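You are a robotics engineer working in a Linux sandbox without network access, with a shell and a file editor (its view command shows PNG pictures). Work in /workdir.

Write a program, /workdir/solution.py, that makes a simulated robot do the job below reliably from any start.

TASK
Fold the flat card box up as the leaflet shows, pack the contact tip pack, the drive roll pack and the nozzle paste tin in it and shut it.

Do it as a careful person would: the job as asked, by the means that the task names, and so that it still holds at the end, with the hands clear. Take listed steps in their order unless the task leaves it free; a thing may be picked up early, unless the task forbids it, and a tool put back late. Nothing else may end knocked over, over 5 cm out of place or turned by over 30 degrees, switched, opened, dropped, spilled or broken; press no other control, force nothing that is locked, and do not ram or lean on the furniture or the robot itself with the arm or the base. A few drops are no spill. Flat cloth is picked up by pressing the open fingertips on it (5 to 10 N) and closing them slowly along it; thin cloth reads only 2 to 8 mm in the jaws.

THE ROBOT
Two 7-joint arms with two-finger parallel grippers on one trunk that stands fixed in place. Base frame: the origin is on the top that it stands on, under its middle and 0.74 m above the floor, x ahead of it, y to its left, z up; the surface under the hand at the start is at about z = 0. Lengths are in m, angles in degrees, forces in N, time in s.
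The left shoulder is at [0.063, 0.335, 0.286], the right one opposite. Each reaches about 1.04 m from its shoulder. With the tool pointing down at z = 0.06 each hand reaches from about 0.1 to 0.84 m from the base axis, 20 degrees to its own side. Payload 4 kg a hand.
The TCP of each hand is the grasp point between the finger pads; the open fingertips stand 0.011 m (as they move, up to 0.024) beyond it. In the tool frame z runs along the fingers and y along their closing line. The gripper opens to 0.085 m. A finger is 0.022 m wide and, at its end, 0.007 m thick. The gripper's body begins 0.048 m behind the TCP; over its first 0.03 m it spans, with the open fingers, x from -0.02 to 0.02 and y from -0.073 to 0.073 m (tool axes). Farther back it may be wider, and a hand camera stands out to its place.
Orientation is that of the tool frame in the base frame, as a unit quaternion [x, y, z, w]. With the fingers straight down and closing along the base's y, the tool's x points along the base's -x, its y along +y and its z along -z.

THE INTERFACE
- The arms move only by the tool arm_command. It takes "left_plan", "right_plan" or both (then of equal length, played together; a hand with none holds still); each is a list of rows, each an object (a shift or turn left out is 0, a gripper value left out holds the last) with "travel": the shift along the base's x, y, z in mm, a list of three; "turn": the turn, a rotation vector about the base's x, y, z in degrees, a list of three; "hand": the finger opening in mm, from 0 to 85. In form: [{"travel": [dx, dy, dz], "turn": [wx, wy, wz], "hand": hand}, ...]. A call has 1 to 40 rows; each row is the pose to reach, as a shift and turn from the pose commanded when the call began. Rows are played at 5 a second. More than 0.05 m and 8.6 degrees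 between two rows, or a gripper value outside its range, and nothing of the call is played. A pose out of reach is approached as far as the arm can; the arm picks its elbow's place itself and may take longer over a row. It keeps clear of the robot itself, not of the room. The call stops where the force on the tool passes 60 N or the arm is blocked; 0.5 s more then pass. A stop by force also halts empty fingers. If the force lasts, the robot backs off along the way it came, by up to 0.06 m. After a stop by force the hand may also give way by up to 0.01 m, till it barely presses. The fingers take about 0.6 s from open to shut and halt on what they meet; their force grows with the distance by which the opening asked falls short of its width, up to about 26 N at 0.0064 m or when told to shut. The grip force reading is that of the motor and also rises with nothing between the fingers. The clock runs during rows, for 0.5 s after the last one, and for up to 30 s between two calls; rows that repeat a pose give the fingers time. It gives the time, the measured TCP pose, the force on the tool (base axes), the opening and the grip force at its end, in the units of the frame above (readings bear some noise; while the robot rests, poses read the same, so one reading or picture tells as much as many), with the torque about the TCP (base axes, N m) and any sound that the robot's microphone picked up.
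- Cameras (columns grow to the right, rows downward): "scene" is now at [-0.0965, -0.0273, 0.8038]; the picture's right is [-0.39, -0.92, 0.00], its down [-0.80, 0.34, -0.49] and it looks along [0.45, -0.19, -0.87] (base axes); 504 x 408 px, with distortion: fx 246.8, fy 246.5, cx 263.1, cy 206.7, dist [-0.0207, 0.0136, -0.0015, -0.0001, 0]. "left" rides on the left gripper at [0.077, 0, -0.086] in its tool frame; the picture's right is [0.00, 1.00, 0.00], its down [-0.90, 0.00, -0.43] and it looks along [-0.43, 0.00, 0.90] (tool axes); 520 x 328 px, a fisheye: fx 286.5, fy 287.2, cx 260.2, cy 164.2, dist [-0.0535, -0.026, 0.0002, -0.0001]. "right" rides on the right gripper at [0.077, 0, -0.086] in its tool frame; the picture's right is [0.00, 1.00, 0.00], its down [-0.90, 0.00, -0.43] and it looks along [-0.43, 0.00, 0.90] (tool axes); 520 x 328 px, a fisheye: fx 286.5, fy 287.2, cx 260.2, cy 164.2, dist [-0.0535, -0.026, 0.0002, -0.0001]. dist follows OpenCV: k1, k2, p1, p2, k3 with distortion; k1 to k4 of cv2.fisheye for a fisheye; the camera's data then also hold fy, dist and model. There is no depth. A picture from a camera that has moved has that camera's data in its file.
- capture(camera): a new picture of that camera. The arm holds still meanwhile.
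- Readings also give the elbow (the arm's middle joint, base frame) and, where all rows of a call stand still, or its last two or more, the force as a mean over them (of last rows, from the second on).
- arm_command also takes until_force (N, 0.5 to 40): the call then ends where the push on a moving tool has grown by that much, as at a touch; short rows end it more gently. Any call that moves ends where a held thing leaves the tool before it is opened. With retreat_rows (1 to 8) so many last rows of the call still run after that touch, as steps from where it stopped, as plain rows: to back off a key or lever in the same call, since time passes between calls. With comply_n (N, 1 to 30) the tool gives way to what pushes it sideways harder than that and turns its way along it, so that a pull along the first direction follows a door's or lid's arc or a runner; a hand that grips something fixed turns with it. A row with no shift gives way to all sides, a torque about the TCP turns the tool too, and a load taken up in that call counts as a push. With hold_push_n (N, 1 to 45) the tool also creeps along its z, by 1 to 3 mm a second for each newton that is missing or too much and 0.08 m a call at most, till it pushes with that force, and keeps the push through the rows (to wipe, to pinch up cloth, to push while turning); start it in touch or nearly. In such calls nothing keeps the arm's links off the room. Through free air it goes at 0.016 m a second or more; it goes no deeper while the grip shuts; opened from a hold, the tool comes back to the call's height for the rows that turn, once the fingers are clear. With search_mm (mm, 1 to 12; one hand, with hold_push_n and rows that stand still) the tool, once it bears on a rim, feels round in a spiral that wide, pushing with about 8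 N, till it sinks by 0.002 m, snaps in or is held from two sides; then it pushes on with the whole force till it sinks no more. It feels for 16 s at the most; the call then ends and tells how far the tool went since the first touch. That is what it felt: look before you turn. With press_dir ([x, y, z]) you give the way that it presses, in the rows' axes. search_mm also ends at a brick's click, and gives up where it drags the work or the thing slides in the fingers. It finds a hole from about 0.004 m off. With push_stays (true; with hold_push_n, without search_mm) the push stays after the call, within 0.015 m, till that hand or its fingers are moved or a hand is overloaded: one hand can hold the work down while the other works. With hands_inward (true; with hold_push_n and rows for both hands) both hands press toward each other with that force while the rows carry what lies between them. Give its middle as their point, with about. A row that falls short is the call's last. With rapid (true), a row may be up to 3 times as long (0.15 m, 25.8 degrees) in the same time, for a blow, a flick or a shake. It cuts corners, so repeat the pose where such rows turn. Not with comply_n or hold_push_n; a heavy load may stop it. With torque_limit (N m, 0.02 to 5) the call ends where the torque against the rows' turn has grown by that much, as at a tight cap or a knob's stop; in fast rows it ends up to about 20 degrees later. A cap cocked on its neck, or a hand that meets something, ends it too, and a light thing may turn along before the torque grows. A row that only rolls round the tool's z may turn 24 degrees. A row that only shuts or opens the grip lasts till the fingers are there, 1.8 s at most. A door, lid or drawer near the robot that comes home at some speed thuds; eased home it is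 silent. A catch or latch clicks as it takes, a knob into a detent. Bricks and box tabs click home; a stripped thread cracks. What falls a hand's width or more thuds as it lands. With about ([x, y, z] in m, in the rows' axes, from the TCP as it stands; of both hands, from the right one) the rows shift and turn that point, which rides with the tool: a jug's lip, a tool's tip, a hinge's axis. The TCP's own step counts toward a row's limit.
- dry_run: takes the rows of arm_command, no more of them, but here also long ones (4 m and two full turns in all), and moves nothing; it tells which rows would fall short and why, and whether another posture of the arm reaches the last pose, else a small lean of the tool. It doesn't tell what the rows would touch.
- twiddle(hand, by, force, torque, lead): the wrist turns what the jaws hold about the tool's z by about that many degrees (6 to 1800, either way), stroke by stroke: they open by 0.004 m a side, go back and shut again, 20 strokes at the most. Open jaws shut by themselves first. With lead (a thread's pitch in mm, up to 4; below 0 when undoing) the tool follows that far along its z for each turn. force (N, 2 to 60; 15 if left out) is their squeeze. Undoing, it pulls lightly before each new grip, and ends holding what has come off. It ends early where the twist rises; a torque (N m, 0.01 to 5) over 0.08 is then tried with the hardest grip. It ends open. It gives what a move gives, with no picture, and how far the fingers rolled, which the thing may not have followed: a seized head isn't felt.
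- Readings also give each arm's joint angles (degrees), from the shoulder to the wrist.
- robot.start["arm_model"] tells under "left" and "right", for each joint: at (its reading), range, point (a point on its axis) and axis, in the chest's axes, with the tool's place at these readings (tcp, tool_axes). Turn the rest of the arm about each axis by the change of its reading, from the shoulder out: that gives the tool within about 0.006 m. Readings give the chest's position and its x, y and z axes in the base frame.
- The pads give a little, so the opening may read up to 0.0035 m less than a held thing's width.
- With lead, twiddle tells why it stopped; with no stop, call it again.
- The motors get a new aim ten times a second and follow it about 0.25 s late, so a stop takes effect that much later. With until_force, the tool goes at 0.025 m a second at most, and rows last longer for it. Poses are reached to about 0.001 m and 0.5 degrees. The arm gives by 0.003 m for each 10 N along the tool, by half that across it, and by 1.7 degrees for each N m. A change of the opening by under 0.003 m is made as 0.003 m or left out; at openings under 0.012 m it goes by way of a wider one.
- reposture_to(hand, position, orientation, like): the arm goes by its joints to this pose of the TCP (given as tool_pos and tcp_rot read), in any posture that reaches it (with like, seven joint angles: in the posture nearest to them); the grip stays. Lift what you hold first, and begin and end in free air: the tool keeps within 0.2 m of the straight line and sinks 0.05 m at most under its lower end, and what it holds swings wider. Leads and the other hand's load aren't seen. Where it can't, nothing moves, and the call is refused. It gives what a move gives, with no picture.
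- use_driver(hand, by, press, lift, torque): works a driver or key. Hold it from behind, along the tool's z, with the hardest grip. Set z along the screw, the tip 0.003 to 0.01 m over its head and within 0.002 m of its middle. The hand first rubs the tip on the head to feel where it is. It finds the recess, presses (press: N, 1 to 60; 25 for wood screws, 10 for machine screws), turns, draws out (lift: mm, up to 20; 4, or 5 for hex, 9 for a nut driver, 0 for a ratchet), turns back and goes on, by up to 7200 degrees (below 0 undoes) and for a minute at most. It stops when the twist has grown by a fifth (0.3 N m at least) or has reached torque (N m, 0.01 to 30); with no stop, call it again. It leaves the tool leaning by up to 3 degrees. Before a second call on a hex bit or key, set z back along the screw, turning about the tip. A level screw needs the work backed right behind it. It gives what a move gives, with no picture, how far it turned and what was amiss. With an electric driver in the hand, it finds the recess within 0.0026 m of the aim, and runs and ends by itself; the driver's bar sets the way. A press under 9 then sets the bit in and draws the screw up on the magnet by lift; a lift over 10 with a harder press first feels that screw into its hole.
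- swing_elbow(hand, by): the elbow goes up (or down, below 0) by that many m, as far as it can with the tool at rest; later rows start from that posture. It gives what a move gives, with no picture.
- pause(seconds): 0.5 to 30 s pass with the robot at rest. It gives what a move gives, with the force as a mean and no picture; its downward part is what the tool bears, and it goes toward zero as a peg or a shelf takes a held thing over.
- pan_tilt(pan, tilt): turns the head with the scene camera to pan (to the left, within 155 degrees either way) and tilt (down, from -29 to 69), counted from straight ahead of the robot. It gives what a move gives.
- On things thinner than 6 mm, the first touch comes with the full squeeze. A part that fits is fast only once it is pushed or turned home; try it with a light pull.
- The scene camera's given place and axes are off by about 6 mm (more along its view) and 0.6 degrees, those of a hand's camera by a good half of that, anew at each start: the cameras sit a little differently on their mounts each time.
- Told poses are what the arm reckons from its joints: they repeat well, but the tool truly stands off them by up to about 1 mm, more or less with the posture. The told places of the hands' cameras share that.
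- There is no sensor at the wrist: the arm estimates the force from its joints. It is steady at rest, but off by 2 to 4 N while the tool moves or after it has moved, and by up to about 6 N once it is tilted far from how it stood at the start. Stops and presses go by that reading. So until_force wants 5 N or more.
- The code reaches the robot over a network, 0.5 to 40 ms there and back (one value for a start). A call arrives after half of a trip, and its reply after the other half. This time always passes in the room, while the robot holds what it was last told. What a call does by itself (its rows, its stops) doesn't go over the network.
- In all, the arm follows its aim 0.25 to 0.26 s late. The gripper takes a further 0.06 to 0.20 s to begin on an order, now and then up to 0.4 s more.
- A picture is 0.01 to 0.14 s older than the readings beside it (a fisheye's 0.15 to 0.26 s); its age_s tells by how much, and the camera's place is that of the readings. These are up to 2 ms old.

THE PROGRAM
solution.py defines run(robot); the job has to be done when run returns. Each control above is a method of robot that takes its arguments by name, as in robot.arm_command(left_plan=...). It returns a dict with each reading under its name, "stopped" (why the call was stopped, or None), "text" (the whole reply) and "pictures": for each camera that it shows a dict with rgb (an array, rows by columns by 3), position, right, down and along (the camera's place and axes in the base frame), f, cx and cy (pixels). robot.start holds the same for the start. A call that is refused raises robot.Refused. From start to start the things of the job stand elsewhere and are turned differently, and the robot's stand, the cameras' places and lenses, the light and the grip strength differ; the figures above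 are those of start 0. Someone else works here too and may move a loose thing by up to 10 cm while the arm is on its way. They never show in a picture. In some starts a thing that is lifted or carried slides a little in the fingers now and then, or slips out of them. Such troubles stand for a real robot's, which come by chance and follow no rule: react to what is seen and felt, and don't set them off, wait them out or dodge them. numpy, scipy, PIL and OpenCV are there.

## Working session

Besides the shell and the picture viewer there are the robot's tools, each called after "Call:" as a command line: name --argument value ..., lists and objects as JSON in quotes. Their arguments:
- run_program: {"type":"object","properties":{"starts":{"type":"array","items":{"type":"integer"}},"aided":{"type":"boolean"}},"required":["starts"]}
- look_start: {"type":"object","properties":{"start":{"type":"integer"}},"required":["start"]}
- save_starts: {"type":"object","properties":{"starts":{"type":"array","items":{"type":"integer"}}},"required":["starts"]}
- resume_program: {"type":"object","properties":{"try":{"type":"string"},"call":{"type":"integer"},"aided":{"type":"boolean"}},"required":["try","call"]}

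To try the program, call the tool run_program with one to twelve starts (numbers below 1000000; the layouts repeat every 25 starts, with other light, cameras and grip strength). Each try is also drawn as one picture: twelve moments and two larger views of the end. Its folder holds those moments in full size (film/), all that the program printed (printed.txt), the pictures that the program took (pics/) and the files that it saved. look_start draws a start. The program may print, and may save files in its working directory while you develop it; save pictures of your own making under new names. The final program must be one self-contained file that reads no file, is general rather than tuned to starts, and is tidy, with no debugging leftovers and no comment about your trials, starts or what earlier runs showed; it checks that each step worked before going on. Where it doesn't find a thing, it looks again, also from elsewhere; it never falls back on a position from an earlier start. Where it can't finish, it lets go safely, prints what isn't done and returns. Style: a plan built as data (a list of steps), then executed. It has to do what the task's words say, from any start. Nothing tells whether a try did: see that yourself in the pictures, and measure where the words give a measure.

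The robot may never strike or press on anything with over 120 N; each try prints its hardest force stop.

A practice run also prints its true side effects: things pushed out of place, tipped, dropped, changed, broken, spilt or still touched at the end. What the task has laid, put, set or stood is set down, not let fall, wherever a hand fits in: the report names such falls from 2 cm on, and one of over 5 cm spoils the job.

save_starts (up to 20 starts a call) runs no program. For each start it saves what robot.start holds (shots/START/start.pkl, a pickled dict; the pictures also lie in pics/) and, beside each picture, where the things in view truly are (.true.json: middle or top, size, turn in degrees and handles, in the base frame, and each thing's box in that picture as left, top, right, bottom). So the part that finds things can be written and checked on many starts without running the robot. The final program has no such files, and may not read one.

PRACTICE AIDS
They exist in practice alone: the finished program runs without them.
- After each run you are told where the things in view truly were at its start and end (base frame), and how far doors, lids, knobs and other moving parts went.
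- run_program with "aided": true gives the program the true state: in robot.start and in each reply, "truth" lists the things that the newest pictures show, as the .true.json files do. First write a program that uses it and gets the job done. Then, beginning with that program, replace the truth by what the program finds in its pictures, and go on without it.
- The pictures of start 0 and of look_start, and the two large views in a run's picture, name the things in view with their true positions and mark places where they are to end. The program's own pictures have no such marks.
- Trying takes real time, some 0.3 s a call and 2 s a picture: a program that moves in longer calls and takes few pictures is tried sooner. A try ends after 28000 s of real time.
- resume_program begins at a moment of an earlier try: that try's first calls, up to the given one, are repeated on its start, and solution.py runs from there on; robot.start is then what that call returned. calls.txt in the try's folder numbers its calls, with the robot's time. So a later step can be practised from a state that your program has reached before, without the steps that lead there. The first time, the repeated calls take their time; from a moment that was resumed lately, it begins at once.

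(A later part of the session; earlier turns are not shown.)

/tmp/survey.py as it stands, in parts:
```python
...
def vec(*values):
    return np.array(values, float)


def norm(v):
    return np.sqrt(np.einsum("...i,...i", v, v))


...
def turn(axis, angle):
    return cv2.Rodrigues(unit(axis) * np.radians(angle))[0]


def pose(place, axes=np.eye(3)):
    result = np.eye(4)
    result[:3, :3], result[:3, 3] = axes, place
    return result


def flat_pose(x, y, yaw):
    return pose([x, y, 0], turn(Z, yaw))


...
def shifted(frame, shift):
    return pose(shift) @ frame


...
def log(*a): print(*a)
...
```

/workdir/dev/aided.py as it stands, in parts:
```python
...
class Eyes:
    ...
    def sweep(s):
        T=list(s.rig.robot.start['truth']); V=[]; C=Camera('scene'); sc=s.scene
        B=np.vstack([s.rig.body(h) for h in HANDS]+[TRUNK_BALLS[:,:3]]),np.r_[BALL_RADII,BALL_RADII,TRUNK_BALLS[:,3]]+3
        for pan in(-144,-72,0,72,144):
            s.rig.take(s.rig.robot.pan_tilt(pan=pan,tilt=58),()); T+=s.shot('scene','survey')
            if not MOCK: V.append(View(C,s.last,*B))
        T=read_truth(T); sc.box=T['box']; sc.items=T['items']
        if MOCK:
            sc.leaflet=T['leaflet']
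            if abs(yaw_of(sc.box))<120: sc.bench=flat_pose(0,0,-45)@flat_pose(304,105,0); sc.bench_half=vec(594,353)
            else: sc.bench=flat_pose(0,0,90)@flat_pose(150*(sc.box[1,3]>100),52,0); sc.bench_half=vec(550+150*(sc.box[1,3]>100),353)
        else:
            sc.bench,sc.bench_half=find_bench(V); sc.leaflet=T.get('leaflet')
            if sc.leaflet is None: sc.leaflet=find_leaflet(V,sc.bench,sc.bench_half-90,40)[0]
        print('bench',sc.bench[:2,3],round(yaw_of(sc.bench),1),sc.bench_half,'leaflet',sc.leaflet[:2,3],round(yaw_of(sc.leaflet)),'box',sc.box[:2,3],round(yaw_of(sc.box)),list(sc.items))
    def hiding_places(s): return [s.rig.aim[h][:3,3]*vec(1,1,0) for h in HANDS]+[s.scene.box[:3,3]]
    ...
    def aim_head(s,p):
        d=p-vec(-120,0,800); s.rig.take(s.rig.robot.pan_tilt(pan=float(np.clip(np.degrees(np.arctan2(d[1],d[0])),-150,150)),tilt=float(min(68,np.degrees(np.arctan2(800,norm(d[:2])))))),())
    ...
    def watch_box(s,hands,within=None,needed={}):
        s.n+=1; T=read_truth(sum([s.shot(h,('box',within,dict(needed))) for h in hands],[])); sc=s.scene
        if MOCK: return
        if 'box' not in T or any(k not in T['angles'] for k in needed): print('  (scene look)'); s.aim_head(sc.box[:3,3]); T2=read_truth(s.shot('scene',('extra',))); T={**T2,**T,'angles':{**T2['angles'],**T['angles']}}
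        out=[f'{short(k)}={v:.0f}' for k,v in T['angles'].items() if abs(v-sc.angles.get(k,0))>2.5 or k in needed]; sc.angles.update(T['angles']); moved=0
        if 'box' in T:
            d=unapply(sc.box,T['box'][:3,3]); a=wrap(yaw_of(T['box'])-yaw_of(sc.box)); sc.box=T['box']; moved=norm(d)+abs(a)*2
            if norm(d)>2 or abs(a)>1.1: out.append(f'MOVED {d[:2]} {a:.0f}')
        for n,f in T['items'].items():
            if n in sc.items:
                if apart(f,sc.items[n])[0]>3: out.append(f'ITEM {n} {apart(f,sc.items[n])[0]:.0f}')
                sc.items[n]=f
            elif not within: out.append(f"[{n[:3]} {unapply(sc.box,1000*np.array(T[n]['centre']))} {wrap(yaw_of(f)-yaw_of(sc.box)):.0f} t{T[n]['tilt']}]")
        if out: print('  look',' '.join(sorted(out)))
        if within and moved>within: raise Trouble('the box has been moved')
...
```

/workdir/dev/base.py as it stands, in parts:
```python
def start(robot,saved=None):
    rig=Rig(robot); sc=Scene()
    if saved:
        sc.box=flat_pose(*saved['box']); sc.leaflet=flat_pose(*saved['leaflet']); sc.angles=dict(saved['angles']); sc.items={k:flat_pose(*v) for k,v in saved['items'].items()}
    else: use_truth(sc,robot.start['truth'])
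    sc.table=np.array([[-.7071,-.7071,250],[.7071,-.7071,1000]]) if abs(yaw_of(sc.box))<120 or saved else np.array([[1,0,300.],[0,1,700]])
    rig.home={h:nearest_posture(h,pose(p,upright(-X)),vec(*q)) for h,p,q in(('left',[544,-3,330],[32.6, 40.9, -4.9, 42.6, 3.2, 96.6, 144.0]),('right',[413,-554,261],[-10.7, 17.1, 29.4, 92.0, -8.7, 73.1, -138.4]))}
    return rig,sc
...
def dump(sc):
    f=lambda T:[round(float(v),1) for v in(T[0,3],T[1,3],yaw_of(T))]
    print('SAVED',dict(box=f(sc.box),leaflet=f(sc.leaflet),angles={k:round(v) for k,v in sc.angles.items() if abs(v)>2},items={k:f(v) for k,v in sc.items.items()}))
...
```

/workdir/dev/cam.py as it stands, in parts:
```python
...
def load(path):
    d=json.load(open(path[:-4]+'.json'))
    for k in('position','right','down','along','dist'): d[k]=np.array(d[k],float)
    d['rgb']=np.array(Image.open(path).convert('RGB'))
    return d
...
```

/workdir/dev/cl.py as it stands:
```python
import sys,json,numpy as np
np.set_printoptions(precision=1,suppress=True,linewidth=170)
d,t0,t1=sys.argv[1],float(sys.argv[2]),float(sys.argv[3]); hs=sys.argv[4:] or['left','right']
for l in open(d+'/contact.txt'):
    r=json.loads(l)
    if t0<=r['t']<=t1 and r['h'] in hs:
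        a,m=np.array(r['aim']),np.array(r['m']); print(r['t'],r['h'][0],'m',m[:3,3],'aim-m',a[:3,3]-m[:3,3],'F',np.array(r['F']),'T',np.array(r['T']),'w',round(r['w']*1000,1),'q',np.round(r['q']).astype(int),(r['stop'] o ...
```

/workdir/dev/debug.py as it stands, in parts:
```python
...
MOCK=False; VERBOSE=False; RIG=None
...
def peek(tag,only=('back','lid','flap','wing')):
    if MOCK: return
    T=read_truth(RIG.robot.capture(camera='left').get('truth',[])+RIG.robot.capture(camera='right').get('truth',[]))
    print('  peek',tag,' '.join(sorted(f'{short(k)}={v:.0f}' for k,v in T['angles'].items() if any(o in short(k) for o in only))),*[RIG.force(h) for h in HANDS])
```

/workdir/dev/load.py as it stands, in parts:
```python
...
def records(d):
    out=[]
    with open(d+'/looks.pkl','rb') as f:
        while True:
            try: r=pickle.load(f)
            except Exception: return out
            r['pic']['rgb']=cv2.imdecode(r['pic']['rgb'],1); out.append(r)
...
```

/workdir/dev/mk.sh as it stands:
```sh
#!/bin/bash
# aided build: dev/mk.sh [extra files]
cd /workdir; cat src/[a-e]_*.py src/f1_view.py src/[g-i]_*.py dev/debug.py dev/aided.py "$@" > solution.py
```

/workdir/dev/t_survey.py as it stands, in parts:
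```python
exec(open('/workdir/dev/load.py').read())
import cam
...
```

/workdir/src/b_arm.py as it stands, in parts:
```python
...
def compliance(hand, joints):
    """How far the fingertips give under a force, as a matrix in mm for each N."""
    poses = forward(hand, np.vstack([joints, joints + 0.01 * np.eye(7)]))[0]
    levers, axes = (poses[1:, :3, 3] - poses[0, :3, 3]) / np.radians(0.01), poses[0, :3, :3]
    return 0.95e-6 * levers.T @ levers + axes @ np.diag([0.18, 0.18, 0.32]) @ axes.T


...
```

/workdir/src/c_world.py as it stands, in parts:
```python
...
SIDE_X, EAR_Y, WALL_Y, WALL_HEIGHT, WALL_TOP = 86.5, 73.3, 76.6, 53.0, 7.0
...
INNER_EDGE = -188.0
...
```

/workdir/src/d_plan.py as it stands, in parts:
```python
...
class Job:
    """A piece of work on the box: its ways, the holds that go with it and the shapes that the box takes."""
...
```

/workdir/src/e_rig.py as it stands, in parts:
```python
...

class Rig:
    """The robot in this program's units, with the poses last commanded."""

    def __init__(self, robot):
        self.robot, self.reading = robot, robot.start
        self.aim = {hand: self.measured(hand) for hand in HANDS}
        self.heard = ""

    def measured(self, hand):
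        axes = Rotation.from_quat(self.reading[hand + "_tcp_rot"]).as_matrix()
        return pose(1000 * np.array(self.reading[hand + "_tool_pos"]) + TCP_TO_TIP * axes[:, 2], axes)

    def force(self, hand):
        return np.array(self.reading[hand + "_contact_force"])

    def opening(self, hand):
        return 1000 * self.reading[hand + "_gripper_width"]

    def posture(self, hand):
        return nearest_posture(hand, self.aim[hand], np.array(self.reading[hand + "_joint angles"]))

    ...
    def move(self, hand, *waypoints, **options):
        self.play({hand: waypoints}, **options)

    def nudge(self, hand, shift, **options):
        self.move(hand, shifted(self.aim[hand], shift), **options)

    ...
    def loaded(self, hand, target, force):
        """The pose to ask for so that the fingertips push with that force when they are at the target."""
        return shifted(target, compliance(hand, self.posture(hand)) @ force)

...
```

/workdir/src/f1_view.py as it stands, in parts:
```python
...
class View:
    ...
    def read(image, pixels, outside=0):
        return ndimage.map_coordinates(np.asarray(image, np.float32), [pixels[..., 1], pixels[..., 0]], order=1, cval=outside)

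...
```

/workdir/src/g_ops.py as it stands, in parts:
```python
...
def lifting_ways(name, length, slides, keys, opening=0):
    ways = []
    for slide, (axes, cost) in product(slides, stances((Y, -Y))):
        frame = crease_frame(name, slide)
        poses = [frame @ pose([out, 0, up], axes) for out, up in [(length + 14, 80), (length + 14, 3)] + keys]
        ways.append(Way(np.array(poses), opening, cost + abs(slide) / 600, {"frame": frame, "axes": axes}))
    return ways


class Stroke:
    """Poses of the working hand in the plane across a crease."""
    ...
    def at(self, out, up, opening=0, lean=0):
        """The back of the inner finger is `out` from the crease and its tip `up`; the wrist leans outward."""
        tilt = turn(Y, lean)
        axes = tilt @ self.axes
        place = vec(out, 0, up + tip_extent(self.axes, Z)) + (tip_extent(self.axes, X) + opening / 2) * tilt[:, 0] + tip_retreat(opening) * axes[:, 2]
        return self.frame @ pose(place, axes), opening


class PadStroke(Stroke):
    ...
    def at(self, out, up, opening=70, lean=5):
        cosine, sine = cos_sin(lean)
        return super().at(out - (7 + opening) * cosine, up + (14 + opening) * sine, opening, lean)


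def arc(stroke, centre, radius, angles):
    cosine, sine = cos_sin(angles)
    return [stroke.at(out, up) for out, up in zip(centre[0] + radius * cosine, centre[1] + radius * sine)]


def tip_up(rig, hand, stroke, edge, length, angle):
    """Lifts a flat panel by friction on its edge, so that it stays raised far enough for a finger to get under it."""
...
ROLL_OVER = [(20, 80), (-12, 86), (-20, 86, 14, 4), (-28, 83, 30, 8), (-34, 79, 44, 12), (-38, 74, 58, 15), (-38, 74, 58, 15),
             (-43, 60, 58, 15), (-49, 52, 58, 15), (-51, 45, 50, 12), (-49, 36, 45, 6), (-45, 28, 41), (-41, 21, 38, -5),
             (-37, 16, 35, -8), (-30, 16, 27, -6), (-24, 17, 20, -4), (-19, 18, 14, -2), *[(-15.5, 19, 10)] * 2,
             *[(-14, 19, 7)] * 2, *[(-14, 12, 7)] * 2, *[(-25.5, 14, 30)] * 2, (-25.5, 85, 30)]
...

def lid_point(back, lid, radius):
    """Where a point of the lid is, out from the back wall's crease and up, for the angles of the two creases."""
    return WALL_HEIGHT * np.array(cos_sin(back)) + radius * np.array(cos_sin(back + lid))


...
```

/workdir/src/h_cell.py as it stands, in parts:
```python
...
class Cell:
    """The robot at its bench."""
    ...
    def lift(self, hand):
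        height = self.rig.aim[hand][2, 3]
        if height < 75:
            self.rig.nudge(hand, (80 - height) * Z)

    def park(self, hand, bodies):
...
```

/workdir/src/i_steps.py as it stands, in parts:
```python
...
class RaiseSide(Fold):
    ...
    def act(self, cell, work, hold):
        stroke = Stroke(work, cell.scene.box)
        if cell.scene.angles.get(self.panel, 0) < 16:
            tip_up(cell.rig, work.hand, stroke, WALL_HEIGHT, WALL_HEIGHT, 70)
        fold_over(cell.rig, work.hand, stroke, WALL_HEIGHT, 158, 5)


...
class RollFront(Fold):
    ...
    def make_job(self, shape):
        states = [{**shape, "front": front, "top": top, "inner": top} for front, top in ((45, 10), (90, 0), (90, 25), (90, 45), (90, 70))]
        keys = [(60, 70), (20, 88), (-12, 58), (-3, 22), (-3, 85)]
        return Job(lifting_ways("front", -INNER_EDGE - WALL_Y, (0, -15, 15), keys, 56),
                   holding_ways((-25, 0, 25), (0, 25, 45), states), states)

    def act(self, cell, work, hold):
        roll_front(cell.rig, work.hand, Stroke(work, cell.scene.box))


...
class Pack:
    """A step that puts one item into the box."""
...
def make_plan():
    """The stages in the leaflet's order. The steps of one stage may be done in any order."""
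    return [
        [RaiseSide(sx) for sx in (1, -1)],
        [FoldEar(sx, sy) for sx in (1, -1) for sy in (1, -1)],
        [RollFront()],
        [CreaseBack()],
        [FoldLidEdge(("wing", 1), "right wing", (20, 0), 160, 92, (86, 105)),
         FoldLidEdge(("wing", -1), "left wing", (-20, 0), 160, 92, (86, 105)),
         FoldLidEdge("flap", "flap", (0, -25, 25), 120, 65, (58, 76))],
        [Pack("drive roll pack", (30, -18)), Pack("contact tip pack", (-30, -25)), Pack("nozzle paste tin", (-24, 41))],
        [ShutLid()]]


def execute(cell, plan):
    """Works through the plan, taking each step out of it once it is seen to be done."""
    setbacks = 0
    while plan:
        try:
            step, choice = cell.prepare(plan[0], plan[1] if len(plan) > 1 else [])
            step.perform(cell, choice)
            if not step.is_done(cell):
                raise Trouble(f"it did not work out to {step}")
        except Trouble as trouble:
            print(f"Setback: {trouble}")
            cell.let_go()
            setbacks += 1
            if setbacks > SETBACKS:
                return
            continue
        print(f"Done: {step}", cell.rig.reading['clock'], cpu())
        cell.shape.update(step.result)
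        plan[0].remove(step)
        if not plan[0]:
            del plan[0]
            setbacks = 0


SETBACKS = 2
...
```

```bash
cd /workdir
cat >> dev/debug.py <<'E'
_print=print
def print(*a,**k):
    if MOCK: return _print(*a,**k)
    with open('log.txt','a') as f: _print(*a,file=f)
    if LOUD or str(a[0]).startswith(('Setback','Traceback')) or (str(a[0]).startswith('Not done') and not SAID): _print(*a)
    if str(a[0]).startswith('Not done'): SAID.append(1)
LOUD=False; SAID=[]
def save_state(cell,plan):
    if not MOCK:
        with open('states.pkl','ab') as f: pickle.dump(dict(clock=cell.rig.reading['clock'],scene=cell.scene.__dict__,shape=cell.shape,packed=cell.packed,plan=[[str(s) for s in st] for st in plan]),f)
def restore(robot,folder):
    global LOUD; LOUD=True
    S=[]
    with open('/workdir/runs/'+folder+'/states.pkl','rb') as f:
        while True:
            try: S.append(pickle.load(f))
            except EOFError: break
    s=[s for s in S if s['clock']<=robot.start['clock']+.05][-1]; cell=Cell(robot); cell.scene.__dict__.update(s['scene']); cell.shape,cell.packed=s['shape'],s['packed']
    names=sum(s['plan'],[]); plan=[[x for x in st if str(x) in names] for st in make_plan()]
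    return cell,[st for st in plan if st]
E
python3 - <<'E'
import re
s=open('/workdir/src/i_steps.py').read()
s=s.replace("    while plan:\n        try:\n","    while plan:\n        save_state(cell, plan)\n        try:\n")
open('/workdir/src/i_steps.py','w').write(s)
s=open('/workdir/src/h_cell.py').read()
s=s.replace('''        height = self.rig.aim[hand][2, 3]
        if height < 75:
            self.rig.nudge(hand, (80 - height) * Z)
''','''        """Takes the load off the hand and raises it clear of the box."""
        here = self.rig.measured(hand)
        if here[2, 3] < 75:
            self.rig.move(hand, here, shifted(here, 5 * Z), shifted(here, (80 - here[2, 3]) * Z), step=15)
''')
open('/workdir/src/h_cell.py','w').write(s)
exec(open('/workdir/dev/load.py').read())
for n in (12,4,19,21):
    d=f'/workdir/runs/063_start{n}'; R=records(d); P=open(d+'/printed.txt').read()
    nums=[float(x) for x in re.findall(r'-?\d+\.?\d*',P.split('\n')[0].split('box')[0])]
    done=re.findall(r'Done: (.*) ([\d.]+) cpu',P); plan=make_plan(); shape={}
    with open(d+'/states.pkl','wb') as f:
        for name,t in done:
            st=[x for x in plan[0] if str(x)==name][0]; shape.update(st.result); plan[0].remove(st)
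            if not plan[0]: del plan[0]
            r=[r for r in R if r['reading']['clock']>float(t)+.1][0]
            pickle.dump(dict(clock=float(t),scene=dict(bench=flat_pose(*nums[:3]),bench_half=vec(*nums[3:5]),leaflet=flat_pose(*nums[5:8]),box=r['box'],angles=r['angles'],items=r['items']),shape=dict(shape),packed={},plan=[[str(s) for s in x] for x in plan]),f)
    print(n,nums,done[-1])
E
cat > dev/e.py <<'E'
def pk(t):
    peek(t,('front','top','inner'))
def roll_front(rig, hand, stroke):
    tip_up(rig, hand, stroke, -INNER_EDGE - WALL_Y, 55, 80); pk('tipped')
    rig.move(hand, stroke.at(118, 6), stroke.at(102, 6),step=8); pk('under')
    rig.move(hand, *arc(stroke, (0, -20), 96, np.arange(20, 66, 5)), step=8); pk('arc')
    for a,b in((0,2),(2,7),(7,9),(9,12),(12,17),(17,30)):
        rig.move(hand, *[stroke.at(*point) for point in ROLL_OVER[a:b]], step=8); pk(ROLL_OVER[a:b][-1])
def run(robot):
    global SETBACKS; SETBACKS=0
    cell,plan=restore(robot,'063_start12'); execute(cell,plan[:1])
E
dev/mk.sh dev/e.py; grep " 305.8 s" runs/063_start12/calls.txt
```

```text
158 305.8 s arm_command
159 305.8 s capture
```

Call:
resume_program --try "runs/063_start12" --call 158 --aided true

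```text
start 12: the program ran to its end; ended at 367 s after 48 calls; force stops 0; side effects: none; picture: runs/064_start12/film.png
truly, at the start (base frame, m): flat card box middle [0.281, -0.35, 0.002], turned 39.0 degrees; contact tip pack middle [0.43, -0.714, 0.009], turned -146.0 degrees; flat card box inside top [0.28, -0.348, 0.003], turned 39.0 degrees; drive roll pack middle [0.392, -0.583, 0.009], turned -179.0 degrees; nozzle paste tin middle [0.612, -0.626, 0.01], turned -98.0 degrees; leaflet middle [0.491, -0.063, 0.133], turned -47.0 degrees; flat card box inner wall middle [0.383, -0.476, 0.002], turned to -0.0 degrees (shut 90.0, open 0.0); flat card box wall top middle [0.365, -0.453, 0.002], turned to -0.0 degrees (shut 90.0, open 0.0); flat card box front wall middle [0.346, -0.43, 0.002], turned to -0.0 degrees (shut 90.0, open 0.0); flat card box right front ear middle [0.434, -0.358, 0.002], turned to -0.0 degrees (shut 90.0, open 0.0); flat card box left front ear middle [0.258, -0.5, 0.002], turned to -0.0 degrees (shut 90.0, open 0.0); flat card box right side middle [0.369, -0.278, 0.002], turned to -0.0 degrees (shut 90.0, open 0.0); flat card box left side middle [0.193, -0.421, 0.002], turned to -0.0 degrees (shut 90.0, open 0.0); flat card box right back ear middle [0.305, -0.199, 0.002], turned to 0.0 degrees (shut 90.0, open 0.0)
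truly, at the end (base frame, m): flat card box middle [0.33, -0.37, 0.002], turned 94.0 degrees; contact tip pack middle [0.43, -0.714, 0.009], turned -146.0 degrees; flat card box inside top [0.329, -0.37, 0.003], turned 94.0 degrees; drive roll pack middle [0.392, -0.583, 0.009], turned -179.0 degrees; nozzle paste tin middle [0.612, -0.626, 0.01], turned -98.0 degrees; flat card box inner wall middle [0.416, -0.364, 0.061], turned to 49.3 degrees (shut 90.0, open 0.0); flat card box wall top middle [0.44, -0.363, 0.046], turned to 52.2 degrees (shut 90.0, open 0.0); flat card box left front ear middle [0.407, -0.422, 0.028], turned to 89.2 degrees (shut 90.0, open 0.0); flat card box front wall middle [0.424, -0.364, 0.022], turned to 50.7 degrees (shut 90.0, open 0.0); flat card box right back ear middle [0.255, -0.317, 0.028], turned to 92.2 degrees (shut 90.0, open 0.0); flat card box left back ear middle [0.262, -0.431, 0.028], turned to 92.1 degrees (shut 90.0, open 0.0); flat card box back wall middle [0.227, -0.376, 0.002], turned to 0.1 degrees (shut 90.0, open 0.0); flat card box right side middle [0.325, -0.283, 0.028], turned to 90.5 degrees (shut 90.0, open 0.0); flat card box left side middle [0.336, -0.456, 0.028], turned to 90.5 degrees (shut 90.0, open 0.0); flat card box lid middle [0.13, -0.382, 0.002], turned to -0.2 degrees (shut 90.0, open 0.0); flat card box right lid wing middle [0.12, -0.28, 0.002], turned to 0.1 degrees (shut 90.0, open 0.0)
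truly, parts that move: flat card box inner wall turns from 90 (shut) to 0 (open) degrees: -0 at the start, -0 to 81 on the way, 49.3 at the end; flat card box wall top turns from 90 (shut) to 0 (open) degrees: -0 at the start, -0 to 97.7 on the way, 52.2 at the end; flat card box front wall turns from 90 (shut) to 0 (open) degrees: -0 at the start, -0.1 to 90.6 on the way, 50.7 at the end; flat card box right front ear turns from 90 (shut) to 0 (open) degrees: -0 at the start, -77 to 172.1 on the way, 89.2 at the end; flat card box left front ear turns from 90 (shut) to 0 (open) degrees: -0 at the start, -74.6 to 172.1 on the way, 89.2 at the end; flat card box right side turns from 90 (shut) to 0 (open) degrees: -0 at the start, -0 to 160.5 on the way, 90.5 at the end; flat card box left side turns from 90 (shut) to 0 (open) degrees: -0 at the start, -0 to 159.8 on the way, 90.5 at the end; flat card box right back ear turns from 90 (shut) to 0 (open) degrees: 0 at the start, -77 to 172.1 on the way, 92.2 at the end
choice roll the front wall over the ears and lock it 0.55 right [ -15. -202.    3.] [ 0.2  0.  -1. ] hold [ 0.  45.   4.5] [-0.2  0.  -1. ]
   catch off -3.5 [14.  -0.1  5.1] table -0.2
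  peek tipped front=-0 inner=1 top=25 [-2.3  5.  31.7] [0.  0.3 0.5]
  peek under front=-0 inner=3 top=29 [-2.5  4.8 31.5] [12.   2.9  5.6]
  peek arc front=41 inner=10 top=51 [-2.4  4.6 31.5] [5.1 1.9 1.2]
  peek (-12, 86) front=77 inner=7 top=43 [-2.4  4.5 31.5] [2.8 0.7 2. ]
  peek (-38, 74, 58, 15) front=90 inner=11 top=55 [-2.6  4.3 31.5] [1.4 0.7 3.4]
  peek (-49, 52, 58, 15) front=91 inner=14 top=81 [-2.5  4.3 31.4] [2.9 2.2 4.5]
  peek (-45, 28, 41) front=91 inner=28 top=98 [-2.4  4.3 31.6] [1.4 0.8 5.4]
  peek (-19, 18, 14, -2) front=90 inner=81 top=83 [-2.5  4.  31.2] [-2.4 -0.5 11.8]
  peek (-25.5, 85, 30) front=51 inner=49 top=52 [-2.3  3.9 31.4] [1.4 0.9 0. ]
  look Lfear=89 Lside=90 MOVED [-1.9  2.1] 0 Rfear=89 Rside=90 front=51 inner=49 top=52
Setback: it did not work out to roll the front wall over the ears and lock it
```

```bash
cd /workdir; cat > dev/e.py <<'E'
def pk(t):
    peek(t,('front','top','inner')); print('      w',round(RIG.opening('right'),1),RIG.heard)
ROLL_OVER = [(20, 80), (-12, 86), (-20, 86, 14, 4), (-28, 83, 30, 8), (-34, 79, 44, 12), (-38, 74, 58, 15), (-38, 74, 58, 15),
             (-43, 60, 58, 15), (-49, 52, 58, 15), (-51, 45, 50, 12), (-49, 36, 45, 6), (-45, 28, 43), (-41, 21, 42, -7)]
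def squeezed(stroke,out,up,gap,lean): return stroke.at(out,up,gap,lean)[0],0
def roll_front(rig, hand, stroke):
    tip_up(rig, hand, stroke, -INNER_EDGE - WALL_Y, 55, 80)
    stroke.frame=shifted(stroke.frame,2.7*stroke.out)
    rig.move(hand, stroke.at(118, 6), stroke.at(102, 6), *arc(stroke, (0, -20), 96, np.arange(20, 66, 5)), step=8)
    rig.move(hand, *[stroke.at(*point) for point in ROLL_OVER], step=8); pk('over')
    rig.move(hand, *[stroke.at(*p) for p in((-37,16,39,-13),(-31,15,33,-14),(-27,15,29,-14))],step=8); pk('ready')
    for p in((-25,16,26,-12),(-21,17,20,-8),(-18,18,15,-4),(-15.5,19,10,0)):
        rig.move(hand, squeezed(stroke,*p),step=8); pk(p)
    rig.move(hand, squeezed(stroke,-15.5,14,10,0),step=3); pk('down')
    rig.move(hand, *[stroke.at(-25.5, 14, 30)] * 2, stroke.at(-25.5, 85, 30))
def run(robot):
    global SETBACKS; SETBACKS=0
    cell,plan=restore(robot,'063_start12'); execute(cell,plan[:1])
E
dev/mk.sh dev/e.py
```

```text
(no output)
```

Call:
resume_program --try "runs/063_start12" --call 158 --aided true

```text
start 12: the program ran to its end; ended at 368 s after 45 calls; force stops 0; side effects: none; picture: runs/065_start12/film.png
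truly, at the start (base frame, m): flat card box middle [0.281, -0.35, 0.002], turned 39.0 degrees; contact tip pack middle [0.43, -0.714, 0.009], turned -146.0 degrees; flat card box inside top [0.28, -0.348, 0.003], turned 39.0 degrees; drive roll pack middle [0.392, -0.583, 0.009], turned -179.0 degrees; nozzle paste tin middle [0.612, -0.626, 0.01], turned -98.0 degrees; leaflet middle [0.491, -0.063, 0.133], turned -47.0 degrees; flat card box inner wall middle [0.383, -0.476, 0.002], turned to -0.0 degrees (shut 90.0, open 0.0); flat card box wall top middle [0.365, -0.453, 0.002], turned to -0.0 degrees (shut 90.0, open 0.0); flat card box front wall middle [0.346, -0.43, 0.002], turned to -0.0 degrees (shut 90.0, open 0.0); flat card box right front ear middle [0.434, -0.358, 0.002], turned to -0.0 degrees (shut 90.0, open 0.0); flat card box left front ear middle [0.258, -0.5, 0.002], turned to -0.0 degrees (shut 90.0, open 0.0); flat card box right side middle [0.369, -0.278, 0.002], turned to -0.0 degrees (shut 90.0, open 0.0); flat card box left side middle [0.193, -0.421, 0.002], turned to -0.0 degrees (shut 90.0, open 0.0); flat card box right back ear middle [0.305, -0.199, 0.002], turned to 0.0 degrees (shut 90.0, open 0.0)
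truly, at the end (base frame, m): flat card box middle [0.33, -0.369, 0.002], turned 93.0 degrees; contact tip pack middle [0.43, -0.714, 0.009], turned -146.0 degrees; flat card box inside top [0.329, -0.369, 0.003], turned 93.0 degrees; drive roll pack middle [0.392, -0.583, 0.009], turned -179.0 degrees; nozzle paste tin middle [0.612, -0.626, 0.01], turned -98.0 degrees; flat card box inner wall middle [0.412, -0.364, 0.054], turned to 65.8 degrees (shut 90.0, open 0.0); flat card box wall top middle [0.439, -0.363, 0.047], turned to 52.3 degrees (shut 90.0, open 0.0); flat card box left front ear middle [0.407, -0.422, 0.028], turned to 89.1 degrees (shut 90.0, open 0.0); flat card box front wall middle [0.423, -0.364, 0.022], turned to 51.6 degrees (shut 90.0, open 0.0); flat card box right back ear middle [0.255, -0.317, 0.028], turned to 92.2 degrees (shut 90.0, open 0.0); flat card box left back ear middle [0.262, -0.431, 0.028], turned to 92.1 degrees (shut 90.0, open 0.0); flat card box right side middle [0.325, -0.283, 0.028], turned to 90.6 degrees (shut 90.0, open 0.0); flat card box back wall middle [0.227, -0.376, 0.002], turned to 0.2 degrees (shut 90.0, open 0.0); flat card box left side middle [0.336, -0.455, 0.028], turned to 90.5 degrees (shut 90.0, open 0.0); flat card box lid middle [0.129, -0.382, 0.002], turned to -0.2 degrees (shut 90.0, open 0.0); flat card box right lid wing middle [0.12, -0.28, 0.002], turned to 0.1 degrees (shut 90.0, open 0.0)
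truly, parts that move: flat card box inner wall turns from 90 (shut) to 0 (open) degrees: -0 at the start, -0 to 115.1 on the way, 65.8 at the end; flat card box wall top turns from 90 (shut) to 0 (open) degrees: -0 at the start, -0 to 97.7 on the way, 52.3 at the end; flat card box front wall turns from 90 (shut) to 0 (open) degrees: -0 at the start, -0 to 90.5 on the way, 51.6 at the end; flat card box right front ear turns from 90 (shut) to 0 (open) degrees: -0 at the start, -0 to 92.6 on the way, 89.1 at the end; flat card box left front ear turns from 90 (shut) to 0 (open) degrees: -0 at the start, -0 to 93.9 on the way, 89.1 at the end; flat card box right side turns from 90 (shut) to 0 (open) degrees: -0 at the start, -0 to 90.6 on the way, 90.6 at the end; flat card box left side turns from 90 (shut) to 0 (open) degrees: -0 at the start, -0 to 90.6 on the way, 90.5 at the end; flat card box right back ear turns from 90 (shut) to 0 (open) degrees: 0 at the start, 0 to 92.3 on the way, 92.2 at the end
choice roll the front wall over the ears and lock it 0.55 right [ -15. -202.    3.] [ 0.2  0.  -1. ] hold [ 0.  45.   4.5] [-0.2  0.  -1. ]
   catch off -3.4 [14.   0.9  4.4] table -0.3
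  peek over front=90 inner=43 top=98 [-2.6  3.9 31.2] [0.5 0.1 4.3]
      w 42.8 
  peek ready front=90 inner=60 top=97 [-2.7  3.7 31.7] [-3.1  0.1  7.1]
      w 30.4 
  peek (-25, 16, 26, -12) front=90 inner=111 top=69 [-2.4  3.1 30.6] [5.1 1.2 8.5]
      w 17.2 
  peek (-21, 17, 20, -8) front=90 inner=114 top=66 [-2.6  3.6 31.5] [ 4.7  1.5 10.9]
      w 12.4 
  peek (-18, 18, 15, -4) front=90 inner=114 top=66 [-2.5  3.8 31.2] [ 2.3 -1.1  9. ]
      w 10.1 
  peek (-15.5, 19, 10, 0) front=90 inner=115 top=65 [-2.6  3.8 31.5] [-3.5 -0.7 11.8]
      w 9.2 
  peek down front=90 inner=114 top=65 [-2.5  3.8 31.3] [-6.4  0.2 23.7]
      w 9.2 
  look Lfear=89 Lside=90 MOVED [-0.9  2.1] -1 Rside=91 front=52 inner=66 top=52
Setback: it did not work out to roll the front wall over the ears and lock it
```

```bash
cd /workdir; python3 - <<'E'
s=open('src/g_ops.py').read()
a=s.index('ROLL_OVER = '); b=s.index('def lid_point(')
s=s[:a]+'''ROLL_OVER = [(20, 80), (-12, 86), (-20, 86, 14, 4), (-28, 83, 30, 8), (-34, 79, 44, 12), (-38, 74, 58, 15), (-38, 74, 58, 15),
             (-43, 60, 58, 15), (-49, 52, 58, 15), (-51, 45, 50, 12), (-49, 36, 45, 6), (-45, 28, 43), (-41, 21, 42, -7),
             (-37, 16, 39, -12), (-31, 15, 33, -13), (-27, 15, 29, -13)]
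SQUEEZE = [(-25, 16, 26, -12), (-23, 16, 22, -11), (-21, 17, 20, -8), (-18, 18, 15, -4), (-15.5, 20, 10, 0)]


def roll_front(rig, hand, stroke):
    """Stands the front wall up, rolls its inner half over the ears and pinches it till the tabs click into the floor."""
    def astride(up, opening):
        return stroke.at(-10.5 - opening / 2, up, opening)

    rig.move(hand, stroke.at(118, 6), stroke.at(103, 6), *arc(stroke, (0, -20), 96, np.arange(20, 66, 5)), step=8)
    rig.move(hand, *[stroke.at(*point) for point in ROLL_OVER], step=8)
    rig.move(hand, *[(stroke.at(*point)[0], 0) for point in SQUEEZE], step=8)
    rig.heard = ""
    for opening in (7, 5, 8):
        rig.move(hand, *[astride(20, opening)] * 4, astride(11, opening), astride(11, opening), step=3)
        log('   lock', opening, round(rig.opening(hand), 1), rig.force(hand), rig.heard)
        if "click" in rig.heard:
            break
        rig.move(hand, *[astride(14, 15)] * 2, astride(20, 15))
    rig.move(hand, *[astride(14, 30)] * 2, astride(85, 30))


'''+s[b:]
open('src/g_ops.py','w').write(s)
s=open('src/i_steps.py').read()
s=s.replace('''        keys = [(60, 70), (20, 88), (-12, 58), (-3, 22), (-3, 85)]
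        return Job(lifting_ways("front", -INNER_EDGE - WALL_Y, (0, -15, 15), keys, 56),''','''        keys = [(60, 70), (20, 88), (-2, 66, 15), (-5, 20, -13), (-3, 85)]
        return Job(lifting_ways("front", -INNER_EDGE - WALL_Y, (0, -15, 15), keys, 50),''')
s=s.replace('''        roll_front(cell.rig, work.hand, Stroke(work, cell.scene.box))''','''        stroke = Stroke(work, cell.scene.box)
        if sum(cell.scene.angles.get(name, 0) for name in self.result) < 16:
            tip_up(cell.rig, work.hand, stroke, -INNER_EDGE - WALL_Y, 55, 84)
            stroke.frame = shifted(stroke.frame, 2.7 * stroke.out)
        roll_front(cell.rig, work.hand, stroke)''')
open('src/i_steps.py','w').write(s)
s=open('src/g_ops.py').read()
s=s.replace('''        poses = [frame @ pose([out, 0, up], axes) for out, up in [(length + 14, 80), (length + 14, 3)] + keys]''','''        poses = [frame @ pose([out, 0, up], turn(Y, sum(lean)) @ axes) for out, up, *lean in [(length + 14, 80), (length + 14, 3)] + keys]''')
open('src/g_ops.py','w').write(s)
s=open('src/e_rig.py').read()
s=s.replace('''        return shifted(target, compliance(hand, self.posture(hand)) @ force)''','''        give = compliance(hand, self.posture(hand)) @ force
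        return shifted(target, give * min(1, MOST_GIVE / max(norm(give), 1)))''').replace("class Rig:","MOST_GIVE = 28     # an arm that lags its aim by much more counts as blocked\n\n\nclass Rig:")
open('src/e_rig.py','w').write(s)
E
cat > dev/e.py <<'E'
def run(robot):
    global SETBACKS,LOUD; SETBACKS=1
    cell,plan=restore(robot,FROM); LOUD=False; execute(cell,plan)
FROM='063_start12'
E
dev/mk.sh dev/e.py
```

```text
(no output)
```

Call:
resume_program --try "runs/063_start12" --call 158 --aided true

```text
start 12: the program ran to its end; ended at 689 s after 215 calls; force stops 0; side effects: none; picture: runs/066_start12/film.png
truly, at the start (base frame, m): flat card box middle [0.281, -0.35, 0.002], turned 39.0 degrees; contact tip pack middle [0.43, -0.714, 0.009], turned -146.0 degrees; flat card box inside top [0.28, -0.348, 0.003], turned 39.0 degrees; drive roll pack middle [0.392, -0.583, 0.009], turned -179.0 degrees; nozzle paste tin middle [0.612, -0.626, 0.01], turned -98.0 degrees; leaflet middle [0.491, -0.063, 0.133], turned -47.0 degrees; flat card box inner wall middle [0.383, -0.476, 0.002], turned to -0.0 degrees (shut 90.0, open 0.0); flat card box wall top middle [0.365, -0.453, 0.002], turned to -0.0 degrees (shut 90.0, open 0.0); flat card box front wall middle [0.346, -0.43, 0.002], turned to -0.0 degrees (shut 90.0, open 0.0); flat card box right front ear middle [0.434, -0.358, 0.002], turned to -0.0 degrees (shut 90.0, open 0.0); flat card box left front ear middle [0.258, -0.5, 0.002], turned to -0.0 degrees (shut 90.0, open 0.0); flat card box right side middle [0.369, -0.278, 0.002], turned to -0.0 degrees (shut 90.0, open 0.0); flat card box left side middle [0.193, -0.421, 0.002], turned to -0.0 degrees (shut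 90.0, open 0.0); flat card box right back ear middle [0.305, -0.199, 0.002], turned to 0.0 degrees (shut 90.0, open 0.0)
truly, at the end (base frame, m): flat card box middle [0.44, -0.362, 0.002], turned 67.0 degrees; flat card box inside top [0.439, -0.361, 0.003], turned 67.0 degrees; flat card box wall top middle [0.508, -0.391, 0.055], turned to 80.9 degrees (shut 90.0, open 0.0); flat card box front wall middle [0.511, -0.392, 0.028], turned to 89.5 degrees (shut 90.0, open 0.0); flat card box lid middle [0.434, -0.359, 0.052], turned to 94.4 degrees (shut 90.0, open 0.0); flat card box inner wall middle [0.504, -0.39, 0.029], turned to 98.2 degrees (shut 90.0, open 0.0); flat card box lid flap middle [0.5, -0.388, 0.027], turned to 85.5 degrees (shut 90.0, open 0.0); flat card box back wall middle [0.369, -0.332, 0.028], turned to 87.8 degrees (shut 90.0, open 0.0); flat card box right lid wing middle [0.468, -0.286, 0.031], turned to 92.8 degrees (shut 90.0, open 0.0); flat card box right side middle [0.474, -0.283, 0.028], turned to 90.5 degrees (shut 90.0, open 0.0); flat card box left side middle [0.406, -0.441, 0.028], turned to 90.4 degrees (shut 90.0, open 0.0); leaflet middle [0.491, -0.063, 0.133], turned -47.0 degrees
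truly, parts that move: flat card box inner wall turns from 90 (shut) to 0 (open) degrees: -0 at the start, -0 to 111.6 on the way, 98.2 at the end; flat card box wall top turns from 90 (shut) to 0 (open) degrees: -0 at the start, -0 to 97.2 on the way, 80.9 at the end; flat card box front wall turns from 90 (shut) to 0 (open) degrees: -0 at the start, -0 to 90.3 on the way, 89.5 at the end; flat card box right front ear turns from 90 (shut) to 0 (open) degrees: -0 at the start, -0 to 92 on the way, 89.6 at the end; flat card box left front ear turns from 90 (shut) to 0 (open) degrees: -0 at the start, -0 to 93.9 on the way, 89.6 at the end; flat card box right side turns from 90 (shut) to 0 (open) degrees: -0 at the start, -0 to 90.6 on the way, 90.5 at the end; flat card box left side turns from 90 (shut) to 0 (open) degrees: -0 at the start, -0 to 90.6 on the way, 90.4 at the end; flat card box right back ear turns from 90 (shut) to 0 (open) degrees: 0 at the start, 0 to 92.3 on the way, 92 at the end
```

```bash
cd /workdir; cat runs/066_start12/log.txt | cut -c1-190
```

```text
choice roll the front wall over the ears and lock it 0.63 right [   0. -202.    3.] [ 0.4  0.  -0.9] hold [ 0.  25.   7.8] [-0.3 -0.3 -0.9]
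   catch off -3.6 [15.5 -0.5  4.6] table -0.2
   ! 362.0 heard: click, click
   lock 7 9.7 [-3.3 -0.6 12.9]  click, click
  look Lfear=90 Lside=91 MOVED [-0.8  3.1] 0 Rside=91 front=90 inner=98 top=81
Done: roll the front wall over the ears and lock it 365.7 cpu 2
slide right 0.92 [  -0. -110.] -27 pinch
choice fold the back wall up and lay the lid back 0.68 left [  0. 332.   3.] [-0.4  0.  -0.9] hold [  0.  -25.    5.3] [ 0.   0.2 -1. ]
   catch off -2.7 [14.  -0.5  4.4] table -0.1
  look flap=40 lid=12
Done: fold the back wall up and lay the lid back 439.6 cpu 5
choice fold the lid's right wing 0.87 left [141. 200.   3.] [ 0.  0. -1.] hold [-50.  185.    7.8] [ 0.3  0.3 -0.9]
  look back=6 lid=8
   catch off -2.1 [14.2 -0.1  4.6] table -0.3
   overfold [2.4 2.7 2.1] [-0.4 -0.3  0.4]
  look Rwing=93 lid=12
Done: fold the lid's right wing 489.3 cpu 6
choice fold the lid's flap 0.82 left [  0. 332.   3.] [-0.2  0.  -1. ] hold [  0.  170.    7.8] [ 0.   0.4 -0.9]
  look back=7 lid=7
   overfold [-2.8  2.  -0.3] [0.3 0.1 0.6]
  look flap=68 lid=12
Done: fold the lid's flap 528.5 cpu 7
choice fold the lid's left wing 0.76 right [-141.  200.    3.] [ 0.   0.4 -0.9] hold [ 50.  200.    4.5] [-0.  -0.2 -1. ]
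  look back=6 lid=8 tilt=15
   catch off -2.8 [11.1  0.6  6.6] table -0.1
   overfold [ 0.2 -0.2  3.6] [-0.1  0.1 -0.1]
  look Lwing=93 lid=12
Done: fold the lid's left wing 565.0 cpu 8
choice pack the nozzle paste tin 1.01 right [ 612. -626.    3.] [ 0.  0. -1.]
   placed 49.6 [ 1.9 -0.1  0.9] [-0.   0.2  0.2]
  look [noz [-23.9  40.9  13. ] -90 t0]
Done: pack the nozzle paste tin 587.9 cpu 8
choice pack the drive roll pack 1.01 right [ 392. -583.    3.] [ 0.  0. -1.]
   placed 39.9 [0.4 0.5 1.1] [ 0.3 -0.2  0.2]
  look [dri [ 29.7 -18.9  12. ] -90 t0] [noz [-23.9  40.9  13. ] -90 t0]
Done: pack the drive roll pack 622.5 cpu 9
choice pack the contact tip pack 0.98 right [ 430. -714.    3.] [ 0.  0. -1.]
   placed 42.0 [-0.3 -0.4  0.4] [-0.2  0.4 -0.6]
  look [con [-29.4 -25.5  12. ] -90 t0] [dri [ 29.7 -18.9  12. ] -90 t0] [noz [-23.9  40.9  13. ] -90 t0]
Done: pack the contact tip pack 647.5 cpu 9
choice shut the lid and tuck it in 0.62 left [ -0.  299.6  23.1] [-0.4  0.  -0.9] hold [  0.  -81.   56.6] [ 0.4  0.4 -0.8]
  peek tucked Lwing=93 Rwing=93 back=90 flap=100 lid=62 [-0.1 -0.2  0.3] [3.4 0.5 0.5]
  peek in Lwing=93 Rwing=93 back=90 flap=104 lid=76 [-1.2  1.5  6.2] [ 3.2 -0.7  0.5]
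  peek let go Lwing=93 Rwing=93 flap=95 lid=83 [0.1 1.9 2.2] [ 1.7  0.7 -0.2]
  peek home Lwing=93 Rwing=93 back=90 flap=88 lid=92 [-0.4  1.1  3.5] [0.9 1.2 0.2]
  look back=88 lid=94
Done: shut the lid and tuck it in 689.2 cpu 9
```

View /workdir/runs/066_start12/film.png

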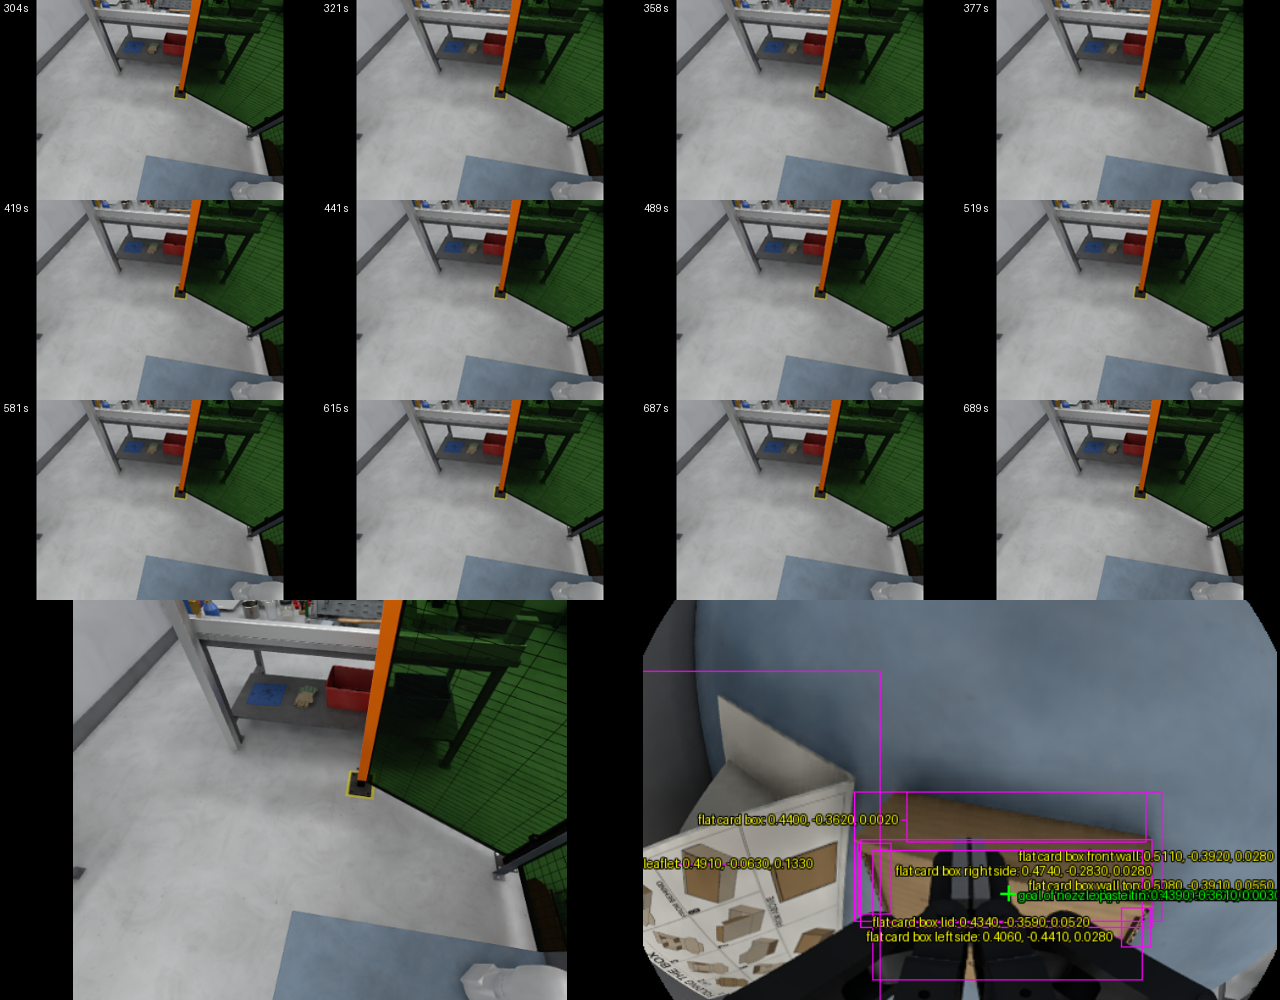

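```bash
cd /workdir
python3 - <<'E'
s=open('/workdir/src/i_steps.py').read()
s=s.replace('''        [Pack("drive roll pack", (30, -18)), Pack("contact tip pack", (-30, -25)), Pack("nozzle paste tin", (-24, 41))],
''','''        [Pack("contact tip pack", (-30, -25))],
        [Pack("drive roll pack", (30, -18))],
        [Pack("nozzle paste tin", (-24, 41))],
''')
open('/workdir/src/i_steps.py','w').write(s)
s=open('/workdir/dev/aided.py').read()
s=s.replace("        print('bench',","        s.aim_head(sc.box[:3,3])\n        print('bench',")
open('/workdir/dev/aided.py','w').write(s)
E
grep -E "^(bench|slide|Done|Setb)" /tmp/mock/0.txt | cut -c1-150 | head -20
```

```text
bench [ 289.2 -140.7] -45.0 [594. 353.] leaflet [347. -36.] -48 box [ 186. -211.] 45 ['contact tip pack', 'drive roll pack', 'nozzle paste tin']
slide left 0.86 [-154.  110.] 0 DRAG
Done: raise the right side 100.7 cpu 6
slide left 0.9 [ 44. -66.] 90 pinch
slide left 0.61 [264.  22.] 108 pinch
slide right 0.92 [ -61.2 -188.3] 0 pinch
Done: raise the left side 226.6 cpu 16
Done: fold the right front ear in 253.6 cpu 17
Done: fold the left front ear in 280.8 cpu 18
slide right 0.92 [22.  0.] -63 pinch
Done: fold the right back ear in 346.8 cpu 23
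slide left 0.92 [-22. -22.] -36 pinch
slide left 0.88 [ 12.9 -17.8] -9 pinch
Done: fold the left back ear in 420.6 cpu 27
slide left 0.65 [ -44. -198.] -45 pinch
Done: roll the front wall over the ears and lock it 486.0 cpu 30
Setback: the hands cannot get at it
Setback: the hands cannot get at it
Setback: the hands cannot get at it
```

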